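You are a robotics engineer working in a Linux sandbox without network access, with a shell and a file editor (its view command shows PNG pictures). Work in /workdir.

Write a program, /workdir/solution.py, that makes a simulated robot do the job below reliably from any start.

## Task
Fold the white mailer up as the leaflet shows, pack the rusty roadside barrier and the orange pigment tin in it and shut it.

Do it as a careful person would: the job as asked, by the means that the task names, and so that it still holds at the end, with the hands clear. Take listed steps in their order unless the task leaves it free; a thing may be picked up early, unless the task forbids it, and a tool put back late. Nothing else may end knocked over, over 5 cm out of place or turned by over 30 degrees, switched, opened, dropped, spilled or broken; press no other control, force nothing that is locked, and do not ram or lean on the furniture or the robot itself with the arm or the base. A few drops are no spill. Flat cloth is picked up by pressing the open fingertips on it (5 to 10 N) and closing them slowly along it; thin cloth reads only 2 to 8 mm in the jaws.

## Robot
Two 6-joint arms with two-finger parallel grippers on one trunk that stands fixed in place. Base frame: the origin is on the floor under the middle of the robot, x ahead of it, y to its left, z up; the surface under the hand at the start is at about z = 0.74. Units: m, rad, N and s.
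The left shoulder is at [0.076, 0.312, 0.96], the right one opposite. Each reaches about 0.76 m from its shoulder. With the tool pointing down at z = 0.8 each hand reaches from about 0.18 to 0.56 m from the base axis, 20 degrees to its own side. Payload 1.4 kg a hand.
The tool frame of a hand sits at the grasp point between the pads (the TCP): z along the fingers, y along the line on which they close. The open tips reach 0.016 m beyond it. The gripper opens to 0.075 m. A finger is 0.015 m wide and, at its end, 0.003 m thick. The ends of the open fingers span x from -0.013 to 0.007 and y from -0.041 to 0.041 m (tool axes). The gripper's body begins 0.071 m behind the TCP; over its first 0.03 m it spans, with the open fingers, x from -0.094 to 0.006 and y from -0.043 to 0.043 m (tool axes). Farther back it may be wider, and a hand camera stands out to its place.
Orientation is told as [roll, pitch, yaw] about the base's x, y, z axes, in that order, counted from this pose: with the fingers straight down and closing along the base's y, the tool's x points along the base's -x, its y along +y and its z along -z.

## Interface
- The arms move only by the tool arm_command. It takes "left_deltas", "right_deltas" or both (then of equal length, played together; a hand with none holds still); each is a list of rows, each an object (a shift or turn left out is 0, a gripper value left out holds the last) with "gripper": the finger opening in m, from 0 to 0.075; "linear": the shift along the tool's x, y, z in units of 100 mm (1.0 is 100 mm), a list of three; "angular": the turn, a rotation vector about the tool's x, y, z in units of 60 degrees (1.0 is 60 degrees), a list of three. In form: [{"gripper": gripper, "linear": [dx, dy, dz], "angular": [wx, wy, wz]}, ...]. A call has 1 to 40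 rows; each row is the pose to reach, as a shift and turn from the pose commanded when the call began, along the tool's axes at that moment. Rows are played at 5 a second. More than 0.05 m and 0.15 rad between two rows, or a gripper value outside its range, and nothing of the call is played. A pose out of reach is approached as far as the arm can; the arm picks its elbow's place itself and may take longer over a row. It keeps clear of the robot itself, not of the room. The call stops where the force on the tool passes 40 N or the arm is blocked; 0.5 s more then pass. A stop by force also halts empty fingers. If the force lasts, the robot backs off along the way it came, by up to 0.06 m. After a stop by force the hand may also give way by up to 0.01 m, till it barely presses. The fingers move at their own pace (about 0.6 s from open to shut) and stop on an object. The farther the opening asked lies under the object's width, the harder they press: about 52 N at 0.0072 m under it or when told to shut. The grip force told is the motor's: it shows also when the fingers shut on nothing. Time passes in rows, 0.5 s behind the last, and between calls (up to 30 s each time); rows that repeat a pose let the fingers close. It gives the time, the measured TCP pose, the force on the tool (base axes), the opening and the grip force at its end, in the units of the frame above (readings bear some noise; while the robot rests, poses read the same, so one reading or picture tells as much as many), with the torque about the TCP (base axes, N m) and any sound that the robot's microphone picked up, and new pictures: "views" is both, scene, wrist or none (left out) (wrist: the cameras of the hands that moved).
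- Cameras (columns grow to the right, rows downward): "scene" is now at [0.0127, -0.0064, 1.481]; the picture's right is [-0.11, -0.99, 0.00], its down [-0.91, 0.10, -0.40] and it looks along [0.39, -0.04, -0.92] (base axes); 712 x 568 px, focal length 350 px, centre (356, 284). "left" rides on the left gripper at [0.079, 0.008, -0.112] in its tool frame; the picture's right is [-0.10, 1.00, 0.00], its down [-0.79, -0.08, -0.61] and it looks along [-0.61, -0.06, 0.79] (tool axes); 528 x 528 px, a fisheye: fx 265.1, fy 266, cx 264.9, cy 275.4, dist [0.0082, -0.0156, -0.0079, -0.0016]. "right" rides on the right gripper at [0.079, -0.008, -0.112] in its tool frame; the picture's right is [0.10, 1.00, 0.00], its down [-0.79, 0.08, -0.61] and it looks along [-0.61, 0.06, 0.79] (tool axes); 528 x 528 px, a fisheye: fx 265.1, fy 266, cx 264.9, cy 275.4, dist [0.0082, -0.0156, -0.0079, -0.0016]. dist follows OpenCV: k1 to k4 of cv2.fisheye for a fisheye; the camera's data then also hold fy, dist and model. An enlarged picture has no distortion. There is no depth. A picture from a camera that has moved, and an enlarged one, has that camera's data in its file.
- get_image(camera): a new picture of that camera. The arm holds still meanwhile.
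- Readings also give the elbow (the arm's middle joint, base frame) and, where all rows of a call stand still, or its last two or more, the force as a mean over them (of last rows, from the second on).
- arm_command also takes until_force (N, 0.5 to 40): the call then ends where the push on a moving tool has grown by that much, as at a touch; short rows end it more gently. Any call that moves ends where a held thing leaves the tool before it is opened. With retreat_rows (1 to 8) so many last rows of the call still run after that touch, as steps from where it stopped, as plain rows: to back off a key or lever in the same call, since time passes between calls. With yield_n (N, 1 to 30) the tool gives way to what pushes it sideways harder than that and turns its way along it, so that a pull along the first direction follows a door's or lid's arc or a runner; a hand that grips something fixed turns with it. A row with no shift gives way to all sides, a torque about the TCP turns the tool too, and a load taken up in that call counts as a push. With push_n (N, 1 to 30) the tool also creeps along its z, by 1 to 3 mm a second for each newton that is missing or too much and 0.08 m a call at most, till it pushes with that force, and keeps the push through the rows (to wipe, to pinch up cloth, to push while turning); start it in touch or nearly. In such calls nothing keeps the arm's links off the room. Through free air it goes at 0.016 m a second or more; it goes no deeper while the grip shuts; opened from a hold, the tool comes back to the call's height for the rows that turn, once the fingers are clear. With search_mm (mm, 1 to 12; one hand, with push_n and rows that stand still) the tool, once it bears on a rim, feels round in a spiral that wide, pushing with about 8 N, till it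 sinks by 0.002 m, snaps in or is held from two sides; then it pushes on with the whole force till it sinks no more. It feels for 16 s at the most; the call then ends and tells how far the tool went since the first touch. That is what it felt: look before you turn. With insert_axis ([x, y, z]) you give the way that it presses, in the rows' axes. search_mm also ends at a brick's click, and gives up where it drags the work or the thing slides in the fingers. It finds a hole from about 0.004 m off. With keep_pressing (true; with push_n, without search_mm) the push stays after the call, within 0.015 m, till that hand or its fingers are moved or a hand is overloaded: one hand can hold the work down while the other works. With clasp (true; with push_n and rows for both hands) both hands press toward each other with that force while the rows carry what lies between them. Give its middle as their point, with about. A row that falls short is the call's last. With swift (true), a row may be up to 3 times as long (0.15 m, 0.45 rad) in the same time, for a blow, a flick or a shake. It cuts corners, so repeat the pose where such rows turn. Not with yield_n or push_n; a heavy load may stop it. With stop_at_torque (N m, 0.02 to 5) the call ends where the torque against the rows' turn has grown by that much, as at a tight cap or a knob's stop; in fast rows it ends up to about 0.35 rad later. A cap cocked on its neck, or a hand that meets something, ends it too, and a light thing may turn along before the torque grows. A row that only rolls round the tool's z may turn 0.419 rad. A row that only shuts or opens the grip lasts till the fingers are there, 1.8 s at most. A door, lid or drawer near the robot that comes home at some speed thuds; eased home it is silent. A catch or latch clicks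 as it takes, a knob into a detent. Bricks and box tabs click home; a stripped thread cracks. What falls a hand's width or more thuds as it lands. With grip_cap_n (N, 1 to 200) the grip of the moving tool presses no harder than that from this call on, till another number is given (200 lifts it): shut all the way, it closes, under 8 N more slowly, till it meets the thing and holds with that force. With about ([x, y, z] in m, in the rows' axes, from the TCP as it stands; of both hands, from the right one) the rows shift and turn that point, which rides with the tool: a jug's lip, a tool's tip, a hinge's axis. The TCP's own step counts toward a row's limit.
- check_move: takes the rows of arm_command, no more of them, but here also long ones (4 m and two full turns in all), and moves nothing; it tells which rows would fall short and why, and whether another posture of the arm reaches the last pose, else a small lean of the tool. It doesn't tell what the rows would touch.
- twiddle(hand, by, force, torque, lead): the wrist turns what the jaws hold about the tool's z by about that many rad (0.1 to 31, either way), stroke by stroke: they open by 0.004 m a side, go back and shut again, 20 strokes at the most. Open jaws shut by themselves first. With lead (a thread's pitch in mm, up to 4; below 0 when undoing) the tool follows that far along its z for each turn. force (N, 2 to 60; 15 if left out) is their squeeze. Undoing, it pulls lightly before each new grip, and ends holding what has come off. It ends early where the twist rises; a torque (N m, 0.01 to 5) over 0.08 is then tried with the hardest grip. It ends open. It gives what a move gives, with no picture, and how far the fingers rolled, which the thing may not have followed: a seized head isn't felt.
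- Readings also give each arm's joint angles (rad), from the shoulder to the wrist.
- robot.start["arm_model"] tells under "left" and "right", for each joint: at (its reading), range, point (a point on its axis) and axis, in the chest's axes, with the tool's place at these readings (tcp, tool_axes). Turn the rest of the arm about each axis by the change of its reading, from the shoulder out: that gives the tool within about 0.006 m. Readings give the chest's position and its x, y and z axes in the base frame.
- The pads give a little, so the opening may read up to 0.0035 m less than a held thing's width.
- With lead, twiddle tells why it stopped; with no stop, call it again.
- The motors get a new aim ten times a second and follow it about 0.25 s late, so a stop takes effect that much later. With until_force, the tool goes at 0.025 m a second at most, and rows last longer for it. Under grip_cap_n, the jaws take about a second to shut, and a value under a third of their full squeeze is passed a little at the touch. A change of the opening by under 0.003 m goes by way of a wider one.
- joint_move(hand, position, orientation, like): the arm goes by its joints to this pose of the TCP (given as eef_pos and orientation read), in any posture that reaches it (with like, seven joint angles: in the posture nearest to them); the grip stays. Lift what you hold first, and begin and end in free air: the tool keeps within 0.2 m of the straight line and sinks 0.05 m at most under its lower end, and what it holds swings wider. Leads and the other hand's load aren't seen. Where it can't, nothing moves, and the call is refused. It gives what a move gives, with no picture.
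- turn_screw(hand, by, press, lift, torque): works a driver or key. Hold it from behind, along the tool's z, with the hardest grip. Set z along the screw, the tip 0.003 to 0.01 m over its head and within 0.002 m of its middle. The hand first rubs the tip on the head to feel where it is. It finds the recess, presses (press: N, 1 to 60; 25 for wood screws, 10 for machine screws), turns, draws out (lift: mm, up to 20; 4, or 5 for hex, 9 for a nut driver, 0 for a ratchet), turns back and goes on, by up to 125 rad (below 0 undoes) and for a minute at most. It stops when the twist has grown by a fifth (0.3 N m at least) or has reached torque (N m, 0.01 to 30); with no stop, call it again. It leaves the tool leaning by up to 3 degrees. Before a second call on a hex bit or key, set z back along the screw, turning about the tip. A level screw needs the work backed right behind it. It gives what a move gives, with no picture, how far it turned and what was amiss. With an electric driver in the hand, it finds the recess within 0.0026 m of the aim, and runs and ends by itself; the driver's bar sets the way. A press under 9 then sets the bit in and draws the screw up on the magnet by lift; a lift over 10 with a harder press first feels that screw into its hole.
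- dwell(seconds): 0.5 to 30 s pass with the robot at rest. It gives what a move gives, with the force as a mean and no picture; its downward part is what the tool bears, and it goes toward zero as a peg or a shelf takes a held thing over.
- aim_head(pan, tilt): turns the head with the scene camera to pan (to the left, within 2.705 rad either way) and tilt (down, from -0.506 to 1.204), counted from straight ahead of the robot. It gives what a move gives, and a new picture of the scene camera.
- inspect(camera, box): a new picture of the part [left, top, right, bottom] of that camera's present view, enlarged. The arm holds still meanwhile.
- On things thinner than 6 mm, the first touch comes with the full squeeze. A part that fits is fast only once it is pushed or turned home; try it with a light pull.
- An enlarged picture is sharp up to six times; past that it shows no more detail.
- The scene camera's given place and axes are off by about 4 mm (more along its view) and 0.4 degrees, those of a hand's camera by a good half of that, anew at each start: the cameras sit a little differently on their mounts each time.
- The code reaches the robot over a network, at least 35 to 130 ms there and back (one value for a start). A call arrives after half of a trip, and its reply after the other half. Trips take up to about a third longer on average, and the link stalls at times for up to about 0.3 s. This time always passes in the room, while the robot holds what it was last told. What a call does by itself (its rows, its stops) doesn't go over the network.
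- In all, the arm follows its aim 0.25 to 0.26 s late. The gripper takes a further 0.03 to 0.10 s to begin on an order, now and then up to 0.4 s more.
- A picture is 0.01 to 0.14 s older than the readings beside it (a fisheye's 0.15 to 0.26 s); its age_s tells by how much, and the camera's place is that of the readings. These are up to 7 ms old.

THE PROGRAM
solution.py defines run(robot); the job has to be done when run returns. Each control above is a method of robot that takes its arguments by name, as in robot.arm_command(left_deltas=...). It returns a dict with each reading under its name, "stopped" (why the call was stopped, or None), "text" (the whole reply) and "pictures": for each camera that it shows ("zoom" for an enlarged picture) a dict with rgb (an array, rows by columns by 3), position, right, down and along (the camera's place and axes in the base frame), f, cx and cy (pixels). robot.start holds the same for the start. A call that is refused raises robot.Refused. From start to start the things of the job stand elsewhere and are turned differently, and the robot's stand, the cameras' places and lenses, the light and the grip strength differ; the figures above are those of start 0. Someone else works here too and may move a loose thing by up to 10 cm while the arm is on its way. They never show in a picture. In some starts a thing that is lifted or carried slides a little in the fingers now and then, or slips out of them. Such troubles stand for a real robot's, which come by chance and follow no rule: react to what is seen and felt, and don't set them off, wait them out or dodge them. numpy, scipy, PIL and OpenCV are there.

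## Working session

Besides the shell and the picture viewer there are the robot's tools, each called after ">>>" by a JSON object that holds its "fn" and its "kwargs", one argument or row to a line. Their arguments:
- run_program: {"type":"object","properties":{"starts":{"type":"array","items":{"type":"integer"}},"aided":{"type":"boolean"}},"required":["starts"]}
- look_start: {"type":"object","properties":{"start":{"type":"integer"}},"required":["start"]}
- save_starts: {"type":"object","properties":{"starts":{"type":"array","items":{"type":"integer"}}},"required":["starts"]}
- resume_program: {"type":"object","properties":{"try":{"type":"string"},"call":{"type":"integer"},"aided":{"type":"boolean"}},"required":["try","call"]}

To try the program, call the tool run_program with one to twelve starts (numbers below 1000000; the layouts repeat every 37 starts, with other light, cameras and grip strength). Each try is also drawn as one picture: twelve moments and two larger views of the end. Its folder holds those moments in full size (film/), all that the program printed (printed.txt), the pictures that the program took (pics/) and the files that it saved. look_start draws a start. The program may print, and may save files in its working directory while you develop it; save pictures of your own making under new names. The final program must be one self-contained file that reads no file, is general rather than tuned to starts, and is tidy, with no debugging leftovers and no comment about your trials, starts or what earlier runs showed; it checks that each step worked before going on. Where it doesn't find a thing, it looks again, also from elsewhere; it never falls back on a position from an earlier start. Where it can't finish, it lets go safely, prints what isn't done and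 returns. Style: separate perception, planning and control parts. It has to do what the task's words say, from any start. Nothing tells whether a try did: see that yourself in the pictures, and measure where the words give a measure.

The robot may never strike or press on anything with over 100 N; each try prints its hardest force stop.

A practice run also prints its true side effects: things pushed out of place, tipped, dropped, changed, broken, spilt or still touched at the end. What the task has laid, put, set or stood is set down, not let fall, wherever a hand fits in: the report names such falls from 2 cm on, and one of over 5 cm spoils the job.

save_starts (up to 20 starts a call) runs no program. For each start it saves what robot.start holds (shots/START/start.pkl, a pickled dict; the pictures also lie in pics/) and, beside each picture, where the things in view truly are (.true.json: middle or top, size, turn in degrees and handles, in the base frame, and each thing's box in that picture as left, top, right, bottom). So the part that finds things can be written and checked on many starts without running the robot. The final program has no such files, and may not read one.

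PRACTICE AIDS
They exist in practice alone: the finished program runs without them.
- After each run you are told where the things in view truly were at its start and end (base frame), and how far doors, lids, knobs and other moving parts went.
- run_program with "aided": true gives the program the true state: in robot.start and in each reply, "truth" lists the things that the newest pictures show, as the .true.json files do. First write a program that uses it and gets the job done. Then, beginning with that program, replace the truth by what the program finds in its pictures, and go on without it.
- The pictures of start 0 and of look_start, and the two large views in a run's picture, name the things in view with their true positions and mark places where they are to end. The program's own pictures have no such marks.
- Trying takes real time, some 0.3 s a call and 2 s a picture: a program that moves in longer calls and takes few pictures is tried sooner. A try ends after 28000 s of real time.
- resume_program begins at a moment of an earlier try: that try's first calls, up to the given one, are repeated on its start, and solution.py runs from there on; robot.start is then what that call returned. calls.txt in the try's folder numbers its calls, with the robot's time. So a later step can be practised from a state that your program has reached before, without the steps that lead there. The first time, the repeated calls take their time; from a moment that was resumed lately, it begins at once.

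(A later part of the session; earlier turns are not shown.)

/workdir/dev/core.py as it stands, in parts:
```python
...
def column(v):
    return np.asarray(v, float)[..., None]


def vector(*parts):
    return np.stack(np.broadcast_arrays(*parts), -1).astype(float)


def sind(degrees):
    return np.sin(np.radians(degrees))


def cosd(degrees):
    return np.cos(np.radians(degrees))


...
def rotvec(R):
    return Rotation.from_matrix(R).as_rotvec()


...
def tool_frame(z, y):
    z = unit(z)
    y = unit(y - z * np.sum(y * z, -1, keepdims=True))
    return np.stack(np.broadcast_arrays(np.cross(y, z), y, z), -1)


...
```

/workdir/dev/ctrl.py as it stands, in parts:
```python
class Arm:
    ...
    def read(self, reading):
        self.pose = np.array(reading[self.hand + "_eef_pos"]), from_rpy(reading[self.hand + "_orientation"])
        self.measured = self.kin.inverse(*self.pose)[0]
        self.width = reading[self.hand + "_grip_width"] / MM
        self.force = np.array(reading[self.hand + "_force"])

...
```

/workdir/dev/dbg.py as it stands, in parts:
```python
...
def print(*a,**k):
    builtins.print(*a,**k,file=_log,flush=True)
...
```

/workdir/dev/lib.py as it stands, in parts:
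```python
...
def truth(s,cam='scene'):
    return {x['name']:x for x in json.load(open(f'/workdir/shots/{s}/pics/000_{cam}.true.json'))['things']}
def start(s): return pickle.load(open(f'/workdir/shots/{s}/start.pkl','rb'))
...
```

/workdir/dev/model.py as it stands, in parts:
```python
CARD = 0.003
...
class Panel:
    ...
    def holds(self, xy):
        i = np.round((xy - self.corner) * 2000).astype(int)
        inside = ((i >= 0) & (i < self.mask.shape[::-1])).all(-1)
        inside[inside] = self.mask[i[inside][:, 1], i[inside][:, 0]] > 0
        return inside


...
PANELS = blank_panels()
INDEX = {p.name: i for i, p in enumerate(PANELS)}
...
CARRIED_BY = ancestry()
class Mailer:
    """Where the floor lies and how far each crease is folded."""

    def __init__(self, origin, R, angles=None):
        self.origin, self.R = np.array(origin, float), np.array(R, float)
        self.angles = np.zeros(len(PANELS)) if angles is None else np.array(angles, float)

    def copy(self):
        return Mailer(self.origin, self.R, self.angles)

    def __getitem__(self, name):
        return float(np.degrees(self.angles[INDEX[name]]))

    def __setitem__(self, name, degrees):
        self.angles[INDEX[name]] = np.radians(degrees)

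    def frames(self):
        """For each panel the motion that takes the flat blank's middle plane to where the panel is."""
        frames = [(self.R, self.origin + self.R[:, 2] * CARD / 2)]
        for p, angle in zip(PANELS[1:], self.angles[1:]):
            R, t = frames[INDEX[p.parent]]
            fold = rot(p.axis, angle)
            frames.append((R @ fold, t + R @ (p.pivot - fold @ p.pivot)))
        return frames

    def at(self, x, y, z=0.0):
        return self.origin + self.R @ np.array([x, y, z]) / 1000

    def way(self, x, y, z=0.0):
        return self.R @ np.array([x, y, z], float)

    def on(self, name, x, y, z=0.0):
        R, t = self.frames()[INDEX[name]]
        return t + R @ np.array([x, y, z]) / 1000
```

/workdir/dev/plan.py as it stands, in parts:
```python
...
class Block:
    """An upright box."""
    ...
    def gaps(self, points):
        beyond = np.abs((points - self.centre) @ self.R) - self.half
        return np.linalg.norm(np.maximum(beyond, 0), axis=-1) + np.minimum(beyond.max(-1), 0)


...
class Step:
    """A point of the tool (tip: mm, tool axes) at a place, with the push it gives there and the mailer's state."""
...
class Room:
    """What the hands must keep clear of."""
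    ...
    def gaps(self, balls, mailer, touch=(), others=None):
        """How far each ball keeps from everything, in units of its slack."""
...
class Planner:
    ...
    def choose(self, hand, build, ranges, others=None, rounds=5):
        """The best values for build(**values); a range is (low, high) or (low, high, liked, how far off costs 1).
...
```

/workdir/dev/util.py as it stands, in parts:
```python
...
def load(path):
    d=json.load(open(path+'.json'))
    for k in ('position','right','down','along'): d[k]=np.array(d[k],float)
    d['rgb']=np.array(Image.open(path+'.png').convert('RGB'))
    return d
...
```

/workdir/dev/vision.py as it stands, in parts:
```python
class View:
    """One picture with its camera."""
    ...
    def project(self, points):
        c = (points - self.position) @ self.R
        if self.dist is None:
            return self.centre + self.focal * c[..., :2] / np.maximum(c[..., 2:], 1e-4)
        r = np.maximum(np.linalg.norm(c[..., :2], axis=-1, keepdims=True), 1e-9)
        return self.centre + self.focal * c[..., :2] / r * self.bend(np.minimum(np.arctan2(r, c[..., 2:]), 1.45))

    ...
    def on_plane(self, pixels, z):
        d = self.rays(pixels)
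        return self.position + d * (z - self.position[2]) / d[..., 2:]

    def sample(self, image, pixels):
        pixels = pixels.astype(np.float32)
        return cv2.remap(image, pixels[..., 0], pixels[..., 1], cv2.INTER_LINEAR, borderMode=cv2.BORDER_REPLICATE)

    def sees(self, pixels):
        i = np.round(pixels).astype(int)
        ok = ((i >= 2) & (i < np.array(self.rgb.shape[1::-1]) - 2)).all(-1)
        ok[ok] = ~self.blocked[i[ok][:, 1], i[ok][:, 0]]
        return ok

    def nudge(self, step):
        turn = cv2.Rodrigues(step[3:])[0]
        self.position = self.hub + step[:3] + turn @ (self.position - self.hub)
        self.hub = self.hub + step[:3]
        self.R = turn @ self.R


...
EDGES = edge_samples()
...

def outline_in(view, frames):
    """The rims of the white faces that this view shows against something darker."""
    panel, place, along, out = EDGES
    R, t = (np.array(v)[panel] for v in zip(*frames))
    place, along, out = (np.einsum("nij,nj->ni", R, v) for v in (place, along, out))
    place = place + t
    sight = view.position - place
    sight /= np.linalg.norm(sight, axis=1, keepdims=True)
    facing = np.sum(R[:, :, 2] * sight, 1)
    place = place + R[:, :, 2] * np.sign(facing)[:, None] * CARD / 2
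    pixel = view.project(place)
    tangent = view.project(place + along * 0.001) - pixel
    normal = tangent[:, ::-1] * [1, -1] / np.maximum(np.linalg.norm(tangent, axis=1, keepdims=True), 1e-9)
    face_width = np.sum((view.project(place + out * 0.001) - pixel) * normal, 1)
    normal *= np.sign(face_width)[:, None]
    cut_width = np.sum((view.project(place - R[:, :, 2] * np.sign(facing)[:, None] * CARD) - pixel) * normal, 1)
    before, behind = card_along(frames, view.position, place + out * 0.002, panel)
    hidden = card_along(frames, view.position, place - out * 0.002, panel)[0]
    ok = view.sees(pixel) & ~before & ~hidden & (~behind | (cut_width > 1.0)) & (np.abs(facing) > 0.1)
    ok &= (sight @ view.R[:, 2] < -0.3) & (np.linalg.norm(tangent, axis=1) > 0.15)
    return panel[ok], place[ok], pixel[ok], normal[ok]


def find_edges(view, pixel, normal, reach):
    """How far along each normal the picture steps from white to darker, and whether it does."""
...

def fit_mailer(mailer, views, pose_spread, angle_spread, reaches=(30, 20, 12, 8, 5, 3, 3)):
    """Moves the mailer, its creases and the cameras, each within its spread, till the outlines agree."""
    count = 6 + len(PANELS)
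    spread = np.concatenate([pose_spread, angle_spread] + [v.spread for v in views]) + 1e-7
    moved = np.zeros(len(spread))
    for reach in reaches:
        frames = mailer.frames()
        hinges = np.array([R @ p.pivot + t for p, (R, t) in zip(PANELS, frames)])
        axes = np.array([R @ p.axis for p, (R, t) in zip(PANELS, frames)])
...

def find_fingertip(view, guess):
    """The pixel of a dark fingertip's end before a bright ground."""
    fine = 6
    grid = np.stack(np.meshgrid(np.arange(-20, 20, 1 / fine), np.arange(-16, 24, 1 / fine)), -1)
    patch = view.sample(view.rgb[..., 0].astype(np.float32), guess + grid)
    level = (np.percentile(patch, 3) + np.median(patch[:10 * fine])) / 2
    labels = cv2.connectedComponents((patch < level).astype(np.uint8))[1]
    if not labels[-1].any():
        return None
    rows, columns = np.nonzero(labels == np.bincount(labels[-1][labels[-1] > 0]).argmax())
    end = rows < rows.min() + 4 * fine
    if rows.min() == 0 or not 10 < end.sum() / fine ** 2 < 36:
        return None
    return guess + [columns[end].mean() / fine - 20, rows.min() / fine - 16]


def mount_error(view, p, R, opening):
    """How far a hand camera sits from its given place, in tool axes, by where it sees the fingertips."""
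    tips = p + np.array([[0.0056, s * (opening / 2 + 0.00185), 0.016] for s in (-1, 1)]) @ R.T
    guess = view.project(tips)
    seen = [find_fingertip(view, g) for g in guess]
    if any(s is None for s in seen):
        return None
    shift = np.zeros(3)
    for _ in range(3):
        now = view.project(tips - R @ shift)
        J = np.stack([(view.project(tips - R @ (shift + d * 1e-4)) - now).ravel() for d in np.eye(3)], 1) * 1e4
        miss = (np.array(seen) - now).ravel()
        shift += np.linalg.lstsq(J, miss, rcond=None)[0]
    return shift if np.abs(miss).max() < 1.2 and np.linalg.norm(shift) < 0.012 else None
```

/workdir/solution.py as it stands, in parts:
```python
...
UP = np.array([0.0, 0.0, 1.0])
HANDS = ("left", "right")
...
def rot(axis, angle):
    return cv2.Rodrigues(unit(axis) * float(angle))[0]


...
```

View /workdir/pics/m.png

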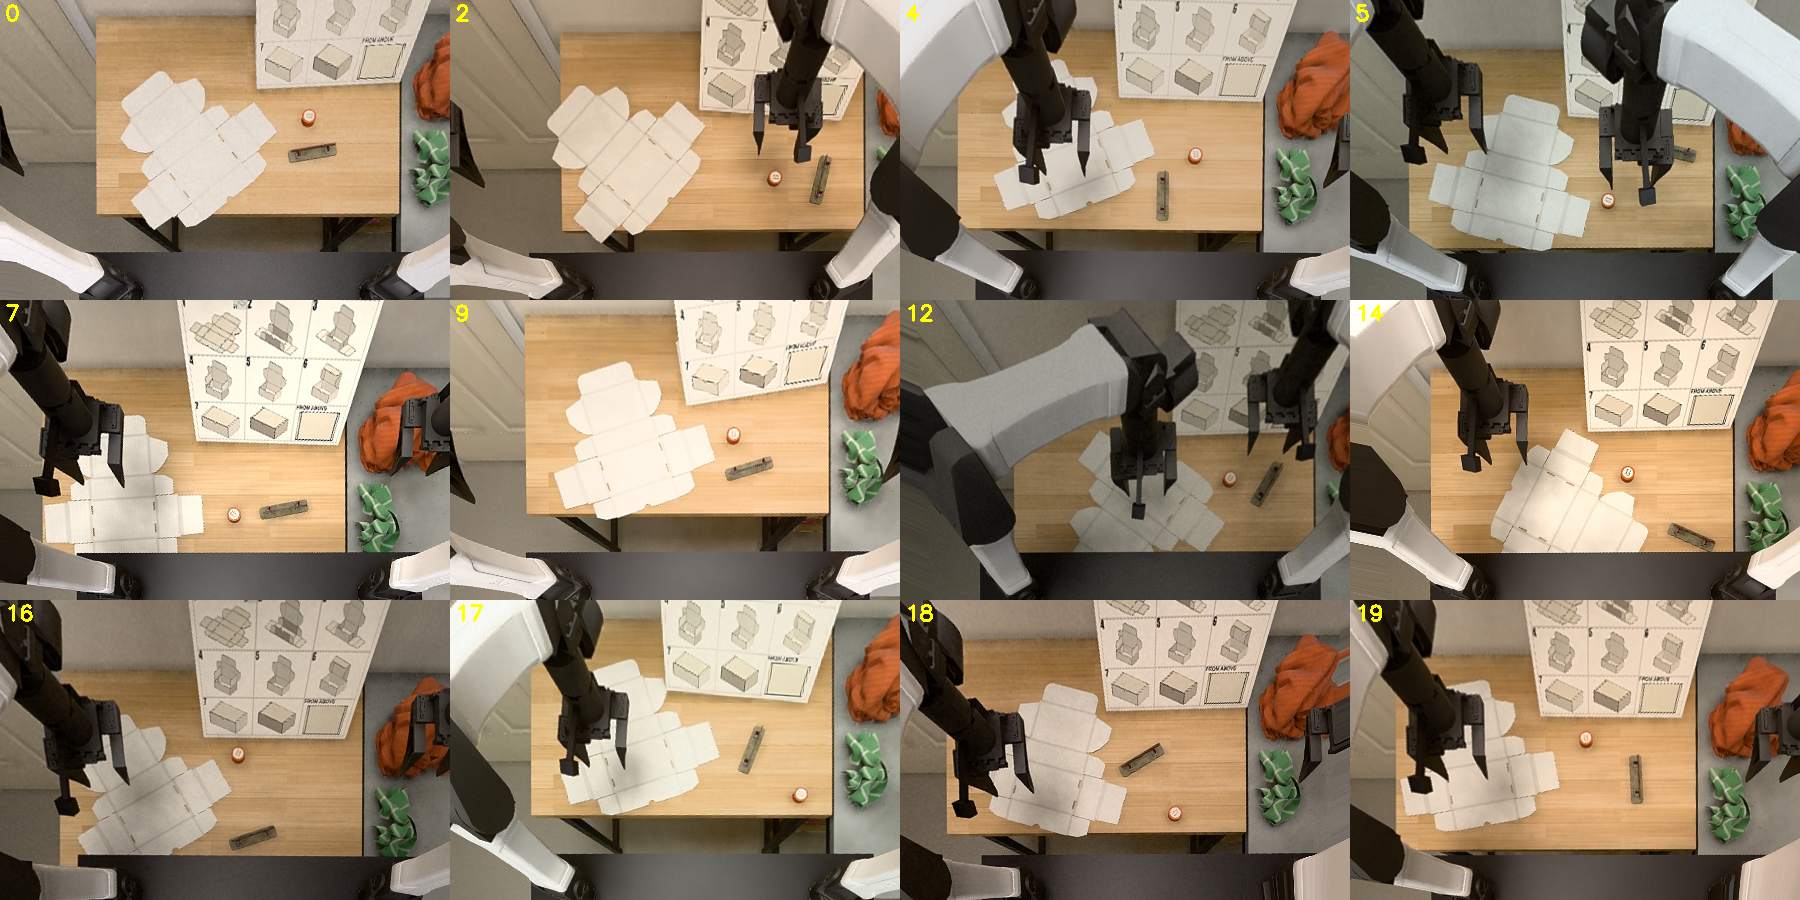

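```bash
cd /workdir; cat > dev/survey.py <<'E'


class Overhead:
    """A picture as seen from straight above: rows run along the base's x, columns along its y."""

    def __init__(self, view, low, high, cell, height=TABLE):
        self.low, self.cell = np.array(low, float), cell
        x, y = np.meshgrid(np.arange(low[0], high[0], cell), np.arange(low[1], high[1], cell), indexing="ij")
        pixels = view.project(vector(x, y, height))
        self.seen = view.sees(pixels)
        self.colour = np.log(view.sample(view.rgb, pixels).astype(np.float32) + 6)
        self.xy = vector(x, y)

    def tones(self, wood):
        """Against the table's wood: how much lighter, redder and bluer each cell is."""
        red, green, blue = np.moveaxis(cv2.GaussianBlur(self.colour, (0, 0), 0.8) - wood, -1, 0)
        return green, red - green, blue - green


def blobs(mask, opening=1, closing=1):
    mask = cv2.morphologyEx(mask.astype(np.uint8), cv2.MORPH_CLOSE, np.ones((closing, closing)))
    count, labels = cv2.connectedComponents(cv2.morphologyEx(mask, cv2.MORPH_OPEN, np.ones((opening, opening))))
    return sorted((labels == i for i in range(1, count)), key=lambda blob: -blob.sum())


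def wood_colour(top):
    red, green, blue = np.moveaxis(top.colour, -1, 0)
    brown = top.seen & (green - blue > 0.2) & (red - green > 0.08) & (red - green < green - blue)
    brown &= green > np.percentile(green[top.seen], 35)
    return np.median(top.colour[blobs(brown, 5)[0]], 0) if brown.sum() > 500 else None


def find_table(top, wood):
    """The near, far, right and left edge of the table as far as it shows."""
    light, red, blue = top.tones(wood)
    bare = top.seen & (np.abs(light) < 0.35) & (np.abs(red) < 0.07) & (np.abs(blue) < 0.11)
    xy = top.xy[np.any(blobs(bare, 5)[:3], 0)]
    (near, right), (far, left) = np.percentile(xy, [0.2, 99.8], axis=0)
    return near, far, right, left


def blank_silhouette(yaw, cell, size):
    grid = (np.stack(np.meshgrid(*[np.arange(size)] * 2, indexing="ij"), -1) - size // 2) * cell
    local = grid @ rot(UP, yaw)[:2, :2]
    return np.any([p.holds(local) for p in PANELS], 0).astype(np.float32)


def find_blank(top, wood):
    """The flat blank as the shape that is pale where the wood round it is not."""
    light, _, blue = top.tones(wood)
    pale = np.clip(np.minimum((blue - 0.06) / 0.08, (light + blue - 0.15) / 0.15), 0, 1)
    half = int(0.35 / top.cell)
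    pale = np.pad(np.where(top.seen & (light > -0.6), 2 * pale - 1, 0), half).astype(np.float32)
    best = (0.0, None)
    for yaw in np.radians(np.arange(0, 360, 3)):
        shape = cv2.morphologyEx(blank_silhouette(yaw, top.cell, 2 * half + 1), cv2.MORPH_CLOSE, np.ones((2, 2)))
        ring = cv2.dilate(shape, np.ones((2 * int(0.02 / top.cell) + 1,) * 2)) - shape
        match = cv2.matchTemplate(pale, shape / shape.sum() - ring / ring.sum(), cv2.TM_CCORR) / 2
        if match.max() > best[0]:
            best = (match.max(), Mailer([*top.xy.reshape(-1, 2)[match.argmax()], TABLE], rot(UP, yaw)))
    return best[1] if best[0] > 0.5 else None


def covered_by(mailer, view, top, margin):
    """The cells of an overhead picture that the mailer hides."""
    mask = np.zeros(top.seen.shape, np.uint8)
    for p, (R, t) in zip(PANELS, mailer.frames()):
        corners = view.on_plane(view.project(p.outline @ R[:, :2].T + t), TABLE)
        cv2.fillPoly(mask, [np.round((corners[:, 1::-1] - top.low[::-1]) / top.cell).astype(np.int32)], 1)
    return cv2.dilate(mask, np.ones((2 * int(margin / top.cell) + 1,) * 2)) > 0


def find_leaflet(top, wood, table, covered):
    """The board that stands at the back of the table, from the line of its foot."""
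    near, far, right, left = table
    light, _, blue = top.tones(wood)
    x, y = np.moveaxis(top.xy, -1, 0)
    pale = (blue > 0.12) & (light > 0) & ~covered & (x > near) & (x < far - 0.03) & (y > right) & (y < left)
    boards = blobs(pale, 3, 9)
    if not boards or boards[0].sum() * top.cell ** 2 < 0.015:
        return None
    columns = np.flatnonzero(boards[0].any(0))
    foot = top.xy[boards[0].argmax(0)[columns], columns]
    on_line = np.abs(foot[:, 0] - np.median(foot[:, 0])) < 0.04
    for within in (0.02, 0.01, 0.006):
        line = np.polyfit(foot[on_line, 1], foot[on_line, 0], 1)
        on_line = np.abs(foot[:, 0] - np.polyval(line, foot[:, 1])) < within
    end = foot[on_line, 1].max() + 0.005
    yaw = -np.arctan(line[0])
    centre = np.r_[np.polyval(line, end), end, TABLE] + rot(UP, yaw) @ [0.097, -0.215, 0.135]
    return Block(centre, (0.2, 0.44, 0.27), yaw)


GOODS = {"barrier": (0.144, 0.036, 0.024), "tin": (0.041, 0.041, 0.019)}


def find_goods(view, wood, table, mailer):
    """The barrier as a dull, dark bar and the tin as an orange disc."""
    near, far, right, left = table
    top = Overhead(view, (near - 0.03, right), (far, left), 0.002)
    light, red, blue = top.tones(wood)
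    free = top.seen & ~covered_by(mailer, view, top, 0.004)
    found = {}
    for blob in blobs(free & (light < -0.25) & (red < 0.03) & (light > -1.5), 3, 7):
        (x, y), size, angle = cv2.minAreaRect(top.xy[blob].astype(np.float32))
        if 0.125 < max(size) < 0.175 and 0.025 < min(size) < 0.06 and "barrier" not in found:
            found["barrier"] = Block((x, y, TABLE + 0.012), GOODS["barrier"],
                                     np.radians(angle + 90 * (size[1] > size[0])))
    for blob in blobs(free & (red > 0.3), 1, 9):
        (x, y), radius = cv2.minEnclosingCircle(top.xy[blob].astype(np.float32))
        on_barrier = "barrier" in found and found["barrier"].gaps(np.r_[x, y, TABLE]) < 0.01
        if 0.016 < radius < 0.034 and not on_barrier and "tin" not in found:
            middle = view.on_plane(view.project(np.r_[x, y, TABLE]), TABLE + 0.009)
            found["tin"] = Block(middle, GOODS["tin"])
    return found
E
cat > dev/t13.py <<'E'
import os; os.environ['PARTS']='core model vision plan survey'
exec(open('/workdir/dev/lib.py').read())
import time
ims=[]; lay={}
for s in range(20):
    t0=time.time()
    v=View(start(s)['pictures']['scene']); T={**truth(s,'left'),**truth(s,'right'),**truth(s)}
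    top=Overhead(v,(0.1,-0.6),(0.95,0.75),0.005)
    wood=wood_colour(top); table=find_table(top,wood); m=find_blank(top,wood)
    tm=T['white mailer']; mt=Mailer([*tm['centre'][:2],TABLE],rot(UP,np.radians(tm['yaw'])))
    lf=find_leaflet(top,wood,table,covered_by(mt,v,top,0.012)); g=find_goods(v,wood,table,mt)
    e=lambda b,n:(np.round((b.centre-T[n]['centre'])[:2]*1000),round((np.degrees(b.yaw)-T[n]['yaw']+90)%180-90)) if b else None
    print(s,np.round(table,3),m and (np.round((m.origin-mt.origin)[:2]*1000),round(np.degrees(rotvec(m.R@mt.R.T)[2]))),lf and (lf.centre[:2].round(3),round(np.degrees(lf.yaw))),e(g.get('barrier'),'rusty roadside barrier'),e(g.get('tin'),'orange pigment tin'),round(time.time()-t0,1))
    lay[s]=dict(table=table,leaflet=lf and (lf.centre,lf.yaw),mailer=(mt.origin,mt.R),barrier=(T['rusty roadside barrier']['centre'],T['rusty roadside barrier']['yaw']),tin=T['orange pigment tin']['centre'])
pickle.dump(lay,open('/workdir/dev/layouts.pkl','wb'))
E
python3 dev/t13.py | sed 's/array//g'
```

```text
0 [ 0.31  0.9  -0.44  0.46] (([ 5., -7.]), 1) (([ 0.794, -0.23 ]), 3) (([ 8., -4.]), 0) (([ 3., -3.]), -85) 2.1
1 [ 0.19   0.54  -0.335  0.56 ] (([-10.,  -6.]), 0) None (([-3., -1.]), -1) (([-10.,   3.]), -45) 1.9
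2 [ 0.265  0.855 -0.485  0.42 ] (([4., 0.]), 0) (([ 0.714, -0.212]), -1) (([11., -1.]), 1) (([3., 3.]), -87) 1.7
3 [ 0.265  0.72  -0.49   0.41 ] (([ 2., -7.]), 0) None (([-170., -110.]), 15) None 2.0
4 [ 0.265  0.75  -0.33   0.58 ] (([7., 6.]), 0) (([ 0.752, -0.123]), -2) (([9., 5.]), 0) (([4., 6.]), -5) 1.8
5 [ 0.21   0.675 -0.335  0.575] (([5., 0.]), -1) None None (([-5.,  4.]), -66) 1.7
6 [ 0.21   0.67  -0.375  0.52 ] (([-6., -1.]), -1) None (([-0., -1.]), 4) (([ 0., 10.]), -5) 1.6
7 [ 0.2    0.726 -0.28   0.565] (([-1.,  5.]), -1) (([ 0.622, -0.053]), -2) (([3., 5.]), 1) (([-5.,  5.]), -43) 1.5
8 [ 0.31   0.775 -0.385  0.515] (([ 0., -3.]), -2) (([ 0.802, -0.175]), 0) (([3., 1.]), 2) (([-232., -191.]), -31) 1.5
9 [ 0.31   0.905 -0.38   0.525] (([3., 5.]), 0) (([ 0.766, -0.151]), 9) (([8., 4.]), 1) (([-244., -222.]), -3) 1.5
10 [ 0.26  0.74 -0.34  0.56] (([  1., -10.]), -1) (([ 0.753, -0.128]), -2) (([ 6., -4.]), -1) None 1.6
11 [ 0.265  0.725 -0.385  0.52 ] (([ 9., -1.]), 0) None (([-241.,  635.]), 71) (([6., 1.]), -87) 1.5
12 [ 0.2    0.585 -0.49   0.41 ] (([ 4., -9.]), 1) None (([ 8., -2.]), 2) (([0., 2.]), 40) 1.5
13 [ 0.205  0.755 -0.43   0.465] (([-11.,  -7.]), 2) (([ 0.667, -0.224]), 3) (([-4.,  4.]), 0) (([-12.,   8.]), -25) 1.5
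14 [ 0.2   0.73 -0.39  0.51] (([  2., -16.]), 0) (([ 0.661, -0.172]), 2) None (([ 1., -7.]), 26) 1.5
15 [ 0.3    0.888 -0.49   0.41 ] (([-6., -8.]), 1) (([ 0.761, -0.258]), -9) (([-6., -6.]), -1) (([-10.,  -1.]), 34) 1.5
16 [ 0.162  0.74  -0.33   0.57 ] (([-6., -1.]), 0) (([ 0.636, -0.071]), -1) (([-7.,  4.]), 1) (([-12.,   3.]), 30) 1.5
17 [ 0.31   0.745 -0.39   0.51 ] (([ -3., -12.]), 0) (([ 0.761, -0.128]), -5) (([ 4., -6.]), -1) (([-76., -44.]), -66) 1.5
18 [ 0.25   0.712 -0.28   0.605] (([-4., -3.]), 0) (([ 0.723, -0.077]), 2) (([-2.,  3.]), 0) (([308., 562.]), 54) 1.5
19 [ 0.205  0.77  -0.28   0.615] (([-7., -4.]), -1) (([ 0.699, -0.032]), -1) (([-1.,  3.]), 0) (([-9.,  3.]), -7) 1.5
```

```bash
cd /workdir; python3 - <<'E'
s=open('/workdir/dev/model.py').read()
s=s.replace('''        self.angles = np.zeros(len(PANELS)) if angles is None else np.array(angles, float)

    def copy(self):
        return Mailer(self.origin, self.R, self.angles)

    def __getitem__(self, name):
        return float(np.degrees(self.angles[INDEX[name]]))

    def __setitem__(self, name, degrees):
        self.angles[INDEX[name]] = np.radians(degrees)

    def frames(self):
        """For each panel the motion that takes the flat blank's middle plane to where the panel is."""
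        frames = [(self.R, self.origin + self.R[:, 2] * CARD / 2)]
        for p, angle in zip(PANELS[1:], self.angles[1:]):
            R, t = frames[INDEX[p.parent]]
            fold = rot(p.axis, angle)
            frames.append((R @ fold, t + R @ (p.pivot - fold @ p.pivot)))
        return frames
''','''        self.angles = np.zeros(len(PANELS)) if angles is None else np.array(angles, float)
        self.yaw = np.degrees(np.arctan2(self.R[1, 0], self.R[0, 0]))
        self.frames = [(self.R, self.origin + self.R[:, 2] * CARD / 2)]
        for p, angle in zip(PANELS[1:], self.angles[1:]):
            R, t = self.frames[INDEX[p.parent]]
            fold = rot(p.axis, angle)
            self.frames.append((R @ fold, t + R @ (p.pivot - fold @ p.pivot)))

    def __getitem__(self, name):
        return float(np.degrees(self.angles[INDEX[name]]))

    def folded(self, changes):
        angles = self.angles.copy()
        for name, degrees in changes.items():
            angles[INDEX[name]] = np.radians(degrees)
        return Mailer(self.origin, self.R, angles)

    def laid(self, x, y, yaw):
        return Mailer([x, y, TABLE], rot(UP, np.radians(yaw)), self.angles)

    def toward(self, other, share):
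        turn = cv2.Rodrigues(rotvec(other.R @ self.R.T) * share)[0]
        return Mailer(self.origin + share * (other.origin - self.origin), turn @ self.R,
                      self.angles + share * (other.angles - self.angles))
''')
s=s[:s.index('    def at(self')]+'''    def at(self, x, y, z=0.0):
        """The point so many millimetres from the floor's middle, in the mailer's axes."""
        return self.origin + self.way(x, y, z) * MM

    def way(self, x, y, z=0.0):
        return vector(x, y, z) @ self.R.T

    def axes(self, name):
        """A panel's directions: along its crease, away from its crease and toward the inside."""
        panel, R = PANELS[INDEX[name]], self.frames[INDEX[name]][0]
        return R @ panel.axis, R @ panel.outward, R[:, 2]

    def on(self, name, along, out, inside=0.0):
        """The point so many millimetres from the middle of a panel's crease, in the panel's directions."""
        R, t = self.frames[INDEX[name]]
        return t + R @ PANELS[INDEX[name]].pivot + vector(along, out, inside) @ np.array(self.axes(name)) * MM


def sprung_back(folded):
    """The angle at which a crease comes to rest after it was folded so far."""
    return max(0.0, 0.6 * (folded - 16))
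'''
s=s.replace('''    """Where the floor lies and how far each crease is folded."""
''','''    """Where the floor lies and how far each crease is folded; frames take the flat blank to each panel's place."""
''')
open('/workdir/dev/model.py','w').write(s)
for f in ('plan','survey','lib'):
    s=open(f'/workdir/dev/{f}.py').read().replace('.frames()','.frames'); open(f'/workdir/dev/{f}.py','w').write(s)

s=open('/workdir/dev/vision.py').read()
a=s.index('def fit_mailer'); b=s.index('def find_fingertip')
s=s[:a]+'''def agreement(mailer, views, counted):
    """By how many points the edges found where the counted panels should show outweigh those missed."""
    total = 0.0
    for view in views:
        panel, _, pixel, normal = outline_in(view, mailer.frames, counted)
        if len(panel):
            offset, found = find_edges(view, pixel, normal, 4)
            total += np.sum(found * np.exp(-0.5 * (offset / 2.5) ** 2) - 0.3)
    return total


def fit_mailer(mailer, views, pose_spread, angle_spread, counted=None, reaches=(30, 20, 12, 8, 5, 3, 3)):
    """Moves the mailer, its creases and the cameras, each within its spread, till the outlines agree.

    Gives the mailer, and for each panel how many points of its edges agree and how many should show.
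    """
    count = 6 + len(PANELS)
    spread = np.concatenate([pose_spread, angle_spread] + [v.spread for v in views]) + 1e-7
    moved = np.zeros(len(spread))
    for reach in reaches:
        hinges = np.array([R @ p.pivot + t for p, (R, t) in zip(PANELS, mailer.frames)])
        axes = np.array([R @ p.axis for p, (R, t) in zip(PANELS, mailer.frames)])
        rows, offsets, owners, expected = [], [], [], np.zeros(len(PANELS))
        for k, view in enumerate(views):
            panel, place, pixel, normal = outline_in(view, mailer.frames, counted)
            if not len(panel):
                continue
            expected += np.bincount(panel, minlength=len(PANELS))
            offset, found = find_edges(view, pixel, normal, reach)
            panel, place, pixel, normal, offset = (v[found] for v in (panel, place, pixel, normal, offset))
            pull = np.stack([np.sum((view.project(place + d * 1e-4) - pixel) * normal, 1) for d in np.eye(3)], 1) * 1e4
            J = np.zeros((len(panel), len(spread)))
            J[:, :6] = np.hstack([pull, np.cross(place - mailer.origin, pull)])
            J[:, 6:count] = np.sum(np.cross(axes, place[:, None] - hinges) * pull[:, None], 2) * CARRIED_BY[panel]
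            J[:, count + 6 * k:count + 6 * k + 6] = -np.hstack([pull, np.cross(place - view.hub, pull)])
            rows.append(J * spread)
            offsets.append(offset)
            owners.append(panel)
        if not rows:
            return mailer, expected, expected
        J, offset, panel = np.vstack(rows), np.concatenate(offsets), np.concatenate(owners)
        step = np.zeros(len(spread))
        noise = 1.0 + reach / 3
        for scale in reach * np.array([1.0, 0.5, 0.3, 0.2, 0.2]):
            weight = 1 / (1 + ((offset - J @ step) / scale) ** 2) / noise ** 2
            step = np.linalg.solve(J.T @ (J * weight[:, None]) + np.eye(len(spread)), J.T @ (weight * offset) - moved)
        moved += step
        miss = np.abs(offset - J @ step)
        step = step * spread
        mailer = Mailer(mailer.origin + step[:3], cv2.Rodrigues(step[3:6])[0] @ mailer.R, mailer.angles + step[6:count])
        for k, view in enumerate(views):
            view.nudge(step[count + 6 * k:count + 6 * k + 6])
    return mailer, np.bincount(panel[miss < 1.5], minlength=len(PANELS)), expected


'''+s[b:]
s=s.replace('''def outline_in(view, frames):
    """The rims of the white faces that this view shows against something darker."""
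    panel, place, along, out = EDGES
''','''def outline_in(view, frames, counted=None):
    """The rims of the white faces that this view shows against something darker."""
    panel, place, along, out = EDGES if counted is None else (v[counted[EDGES[0]]] for v in EDGES)
''')
s=s.replace("return shift if np.abs","return shift - [0, 0, 0.0025] if np.abs").replace("np.linalg.norm(shift) < 0.012","np.linalg.norm(shift) < 0.015")
open('/workdir/dev/vision.py','w').write(s)
E
cat > dev/strokes.py <<'E'


TIP = (1, 0, 16)
FLIP = (-1, 1)
GRIP_SPOTS = {"front": (-85, 85), "inner": (-12, 12)}


def between(states, step=12.0):
    """These states of the mailer with others between, no more than so many degrees or millimetres apart."""
    way = [states[0]]
    for a, b in zip(states[:-1], states[1:]):
        change = max(np.degrees(np.abs(b.angles - a.angles).sum() + np.linalg.norm(rotvec(b.R @ a.R.T))),
                     np.linalg.norm(b.origin - a.origin) / MM / 2)
        count = max(1, int(np.ceil(change / step)))
        way += [a.toward(b, (i + 1) / count) for i in range(count)]
    return way


def flat_on(mailer, name, pitch, flip):
    """Tool axes with the pads flat on a panel, the fingers pointing at its crease but for the pitch."""
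    along, out, inside = mailer.axes(name)
    return tool_frame(column(sind(pitch)) * along - column(cosd(pitch)) * out, column(np.sign(flip)) * inside)


def drawn_back(step, distances, opening, mailer=None, touch=None):
    return [Step(step.p - step.R[..., 2] * d * MM, step.R, (0, 0, 0), opening, mailer or step.mailer,
                 step.touch if touch is None else touch) for d in distances]


def lowest_corner(R):
    return 1 + 5 * np.clip(-R[..., 2, 0] / 0.15, -1, 1)


def pinch_stroke(mailer, name, turn, along, pitch, flip, press=22.0):
    """Pinches a panel that lies low between its edge and its crease, and tips it up about the inner fingertip."""
    parent, rest = PANELS[INDEX[name]].parent, mailer[name]
    flat = mailer.folded({name: 0})
    touch = ("table", name, parent, PANELS[INDEX[parent]].parent)

    def step(lean, height, opening, state, push=0.0, share=1.0, speed=0.05):
        R = flat_on(mailer.folded({name: 90 + lean}), name, pitch, flip)
        place = flat.on(name, along, -5.5 + (1 - share) * opening / 2, height + 1.5)
        return Step(place, R, vector(lowest_corner(R), share * np.sign(flip) * opening / 2, 16), opening, state,
                    touch, -push * UP, speed)
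    held = 6 + 65 * cosd(rest)
    tips = [step(lean, 0, held, mailer.folded({name: rest + lean}), press, speed=0.04)
            for lean in np.linspace(5, turn, 5)]
    after = mailer.folded({name: sprung_back(rest + turn)})
    return {"hover": [step(-3, 30 + 65 * sind(rest), OPEN, mailer), step(-3, 8, OPEN, mailer)],
            "land": [step(-3, 0, OPEN, mailer, speed=0.02), step(-3, -1, OPEN, mailer, press, 0.45, 0.03)],
            "tip": tips,
            "leave": [step(turn, 0, OPEN, after, 4)] + drawn_back(step(turn, 2, OPEN, after), (15, 40, 65), OPEN)}


def grip_stroke(rest, states, name, along, out, pitch, flip, press=8.0, opening=36.0, touch=()):
    """Takes a raised panel between the pads, leads it through these states and lets go in the last."""
    touch = (name, *touch)

    def step(state, push=0.0):
        return Step(state.on(name, along, out), flat_on(state, name, pitch, flip), TIP, 0, state, touch, -push * UP)
    loads = [press * (0 < i < len(states) - 1) for i in range(len(states))]
    return {"reach": drawn_back(step(states[0]), (60, 35, 15, 0), opening, rest),
            "lead": [step(state, load) for state, load in zip(states, loads)],
            "leave": drawn_back(step(states[-1]), (0, 25, 55), opening)}


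def leaning(mailer, lean_x, lean_y, roll):
    """Tool axes with the hand leaning toward the mailer's X and Y, and the jaws turned from its X."""
    z = -mailer.way(np.tan(np.radians(lean_x)), np.tan(np.radians(lean_y)), 1.0)
    return tool_frame(z, mailer.way(cosd(roll), sind(roll)))


def pin_stroke(states, x, y, lean_x, lean_y, roll, press=15.0):
    """Presses the floor to the table with shut fingertips while the mailer goes through these states."""
    R = leaning(states[0], lean_x, lean_y, roll)

    def step(state, height, push=0.0, speed=0.08):
        return Step(state.at(x, y, 3 + height), R, vector(lowest_corner(R), 0, 16), 0, state, ("table", "floor"),
                    -push * UP, speed)
    return {"hover": [step(states[0], height) for height in (85, 45, 8)],
            "land": [step(states[0], 0, 0, 0.02), step(states[0], -1, press, 0.03)],
            "stay": [step(state, -1, press) for state in states[1:]],
            "leave": [step(states[-1], height) for height in (3, 45, 85)]}
E
cat > dev/t14.py <<'E'
import os; os.environ['PARTS']='core model vision plan survey strokes'
exec(open('/workdir/dev/lib.py').read())
import time
lay=pickle.load(open('/workdir/dev/layouts.pkl','rb'))
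for s in range(20):
    L=lay[s]; room=Room(); pl=Planner(room); m=Mailer(*L['mailer']); out=[]
    t0=time.time()
    for name in ('front','left inner','right inner'):
      for h in HANDS:
        sp=GRIP_SPOTS[name.split()[-1]]
        c,v=pl.choose(h,lambda **k:pinch_stroke(m,name,45,**k),dict(along=(*sp,0,60),pitch=(-35,35,0,15),flip=FLIP),rounds=3)
        out.append(f"{name[0]}{h[0].upper()} {c:4.0f} {v['pitch']:3.0f}" if c<100 else '     -     ')
    print(f'{s:2}',m.origin[:2].round(2),round(m.yaw),*out,round(time.time()-t0,1),sep=' | ')
E
python3 dev/t14.py
```

```text
 0 | [0.44 0.14] | -52 | fL    1 -15 |      -      | lL    2  20 |      -      |      -      | rR    4 -28 | 2.3
 1 | [0.38 0.29] | -114 | fL    4  25 | fR    6  32 | lL    0  -0 |      -      | rL    0   0 |      -      | 1.7
 2 | [0.43 0.18] | -42 | fL    0  -7 |      -      | lL    2  18 |      -      |      -      | rR    7 -35 | 1.6
 3 | [0.43 0.15] | -108 |      -      | fR    5  29 | lL    0  -0 |      -      | rL    0  -2 |      -      | 1.6
 4 | [0.44 0.22] | -69 | fL    7 -27 |      -      | lL    0  -0 |      -      | rL    3 -24 | rR   11 -35 | 1.6
 5 | [0.34 0.26] | -104 | fL    6  24 | fR    6  29 | lL    0  -0 |      -      | rL    0   0 |      -      | 1.6
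 6 | [0.45 0.19] | 10 | fL    0  -2 |      -      | lL    3 -22 |      -      |      -      |      -      | 1.6
 7 | [0.29 0.37] | -86 | fL    4  10 |      -      | lL    0  -0 |      -      | rL    0   0 |      -      | 1.6
 8 | [0.5  0.22] | -67 |      -      |      -      | lL    0   6 |      -      | rL   11 -35 |      -      | 1.6
 9 | [0.44 0.19] | -72 | fL    7 -27 |      -      | lL    0   0 |      -      | rL    4 -26 | rR    6 -35 | 1.6
10 | [0.41 0.25] | -101 |      -      | fR   10  35 | lL    0  -0 |      -      | rL    0   0 |      -      | 1.6
11 | [0.37 0.14] | -75 | fL    2 -22 |      -      | lL    0  -0 |      -      | rL    2 -18 | rR    3 -23 | 1.8
12 | [ 0.37 -0.  ] | 53 |      -      | fR    0  -2 |      -      |      -      | rL    0   1 |      -      | 1.7
13 | [0.44 0.17] | -101 |      -      | fR    9  35 | lL    0  -0 |      -      | rL    0  -6 |      -      | 1.6
14 | [0.33 0.17] | 153 | fL    0  -0 |      -      | lL    4   3 | lR    4 -31 |      -      |      -      | 1.6
15 | [0.46 0.08] | -43 | fL    0  -8 |      -      | lL   13  28 | lR    4  28 |      -      | rR    5 -34 | 1.6
16 | [0.31 0.28] | -60 | fL    1  -7 |      -      | lL    1 -17 |      -      | rL    0   0 | rR   12 -35 | 1.5
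17 | [0.46 0.19] | -72 | fL   10 -27 |      -      | lL    0   3 |      -      | rL    5 -33 | rR    6 -35 | 1.5
18 | [0.39 0.31] | -105 | fL    8  32 | fR   16  35 | lL    0  -0 |      -      | rL    0   0 |      -      | 1.5
19 | [0.4  0.36] | -80 |      -      |      -      | lL    0  -0 |      -      | rL    0   0 |      -      | 1.6
```

```bash
cd /workdir; cat > dev/t15.py <<'E'
import os; os.environ['PARTS']='core model vision plan survey strokes'
exec(open('/workdir/dev/lib.py').read())
room=Room(); pl=Planner(room)
def best(f,hs=HANDS):
    c,h=min((f(h),h) for h in hs); return f"{h[0].upper()}{c:<2.0f}" if c<100 else ' - '
def pinch(m,name,h):
    return pl.choose(h,lambda **k:pinch_stroke(m,name,45,**k),dict(along=(*GRIP_SPOTS[name.split()[-1]],0,60),pitch=(-35,35,0,15),flip=FLIP),rounds=2)[0]
def over(m,name,h,ch,al,pr=60):
    st=between([m.folded(c) for c in ch],25)
    return pl.choose(h,lambda **k:grip_stroke(st[0],st,name,**k),dict(along=(*al,0,90),out=(20,40),pitch=(-pr,pr,0,35),flip=FLIP),rounds=2)[0]
part=int(sys.argv[1])
for yaw in ((-135,-110,-90),(-70,-45,-20))[part]:
  for x in (0.3,0.36,0.42):
    row=[]
    for y in (-0.03,0.06,0.15,0.25):
        m=Mailer([x,y,TABLE],rot(UP,np.radians(yaw)))
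        a=best(lambda h:pinch(m,'front',h))+best(lambda h:over(m,'front',h,[{'front':a} for a in (60,135,73)],(-80,80)))
        for s in ('left','right'):
            a+=' '+best(lambda h:pinch(m,s+' inner',h))+best(lambda h:over(m,s+' inner',h,[{s+' inner':a,s+' top':b} for a,b in ((60,0),(84,61))],(-45,45)))
        a+=' '+min([best(lambda h:over(m,s+' back ear',h,[{'back':a,'front':73} for a in (50,135,73)],(-5,25),70)) for s in ('left','right')],key=lambda t:999 if '-' in t else int(t[1:]))
        row.append(a)
    print(f'{yaw:4} {x:.2f}',*row,sep=' | ',flush=True)
E
export OMP_NUM_THREADS=1 OPENBLAS_NUM_THREADS=1; (python3 dev/t15.py 0 > /tmp/a.txt & python3 dev/t15.py 1 > /tmp/b.txt; wait); echo "cols y=-.03,.06,.15,.25; each: front(pinch,over) left right back"; cat /tmp/a.txt /tmp/b.txt
```

```text
cols y=-.03,.06,.15,.25; each: front(pinch,over) left right back
-135 0.30 | R0  -  L0 L0   -  -   -  | R3 L17 L0 L0   -  -   -  | L4 L10 L0 L0   -  -   -  | L1 L5  L0 L5   -  -   - 
-135 0.36 | R0 R0  L0 L0   -  -   -  | R0 R3  L0 L0   -  -   -  | R4 L3  L0 L1  L9  -   -  | L2 L0  L0 L8  L6  -   - 
-135 0.42 | R0 R0  L2 L1  L2  -   -  | R1 R0  L1 L1  L0 L15  -  | R3 R4  L1 L2  L0 L3   -  | L4 L0  L2 L12 L0 L6   - 
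-110 0.30 | R2  -  L0 L0   -  -   -  | R5  -  L0 L0   -  -   -  | L6  -  L0 L0  L1  -   -  | L4  -  L0 L0  L1 L15  - 
-110 0.36 | R1 R2  L0 L0  R3  -   -  | R1 R5  L0 L0  L1  -   -  | R2 L7  L0 L0  L0 L6   -  | R5 L3  L0 L0  L0 L0   - 
-110 0.42 | R2 R0  L0 L0  R3 R9  R8  | R3 R1  L0 L0  L1 L4  R14 | R4 R1  L0 L0  L0 L1  R6  | R7 R2  L0 L1  L0 L0  R4 
 -90 0.30 |  -  -  L1  -  R0 R2  L11 |  -  -  L0 L0  L3  -  R12 |  -  -  L0 L0  L0  -   -  |  -  -  L0 L0  L0 L0  R9 
 -90 0.36 | L4  -  L1 L1  R0 R1   -  | R4  -  L0 L0  R2 R2   -  | L4 L11 L0 L0  L0 L3  R11 | L7 L6  L0 L0  L0 L0  R12
 -90 0.42 | R19R2  L1 L1  R0 R1   -  | L19L2  L0 L0  R2 R2   -  | L11R4  L0 L0  L1 L2   -  |  - R10 L0 L0  L0 L0   - 
 -70 0.30 | L4  -   -  -  R0 R0   -  | L2  -  L10 -  R0 R1   -  | L2  -  L1  -  L0 R7   -  | L2  -  L1 L0  L0 L9   - 
 -70 0.36 | L1 L2  L7  -  R0 R0   -  | L1 L1  L1  -  R0 R0   -  | L1 L1  L0 L2  L1 R1   -  | L2 L1  L0 L0  L0 L2   - 
 -70 0.42 | L2 L1  R3 R4  R0 R0  L16 | L2 L0  L2 L3  R1 R0  L10 | L4 L0  L0 L1  R3 R1   -  | L5 L2  L0 L0  L1 R2   - 
 -45 0.30 | L1  -   -  -  R0 R0   -  | L0  -   -  -  R0 R0   -  | L0 L6   -  -  L0 R0   -  | L0 L3   - L10 L0 R3   - 
 -45 0.36 | L0 L3   -  -  R0 R0   -  | L0 L0   -  -  R1 R0   -  | L0 L0  L9  -  R2 R0   -  | L0 L0  L6  -  L0 R1   - 
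 -45 0.42 | L1 L0  R0  -  R1 R1   -  | L0 L0  R6  -  R2 R1   -  | L0 L0  L3  -  R4 R1   -  | L1 L0  L0  -  L3 R2   - 
 -20 0.30 | L1 R14  -  -  R0 R3   -  | L0 L3   -  -  R1 R2   -  | L0 L0   -  -  L0 R3   -  | L0 L0   -  -  L0 R4   - 
 -20 0.36 | L1 R8   -  -  R3 R4   -  | L0 L0   -  -  R5 R2   -  | L0 L0   -  -   - R3   -  | L0 L0   -  -  L3 R8   - 
 -20 0.42 | L1 L2  R1  -  R13 -   -  | L0 L0  R4  -   - R8   -  | L0 L0  L8  -   - R12  -  | L0 L0  L3  -   -  -   - 
```

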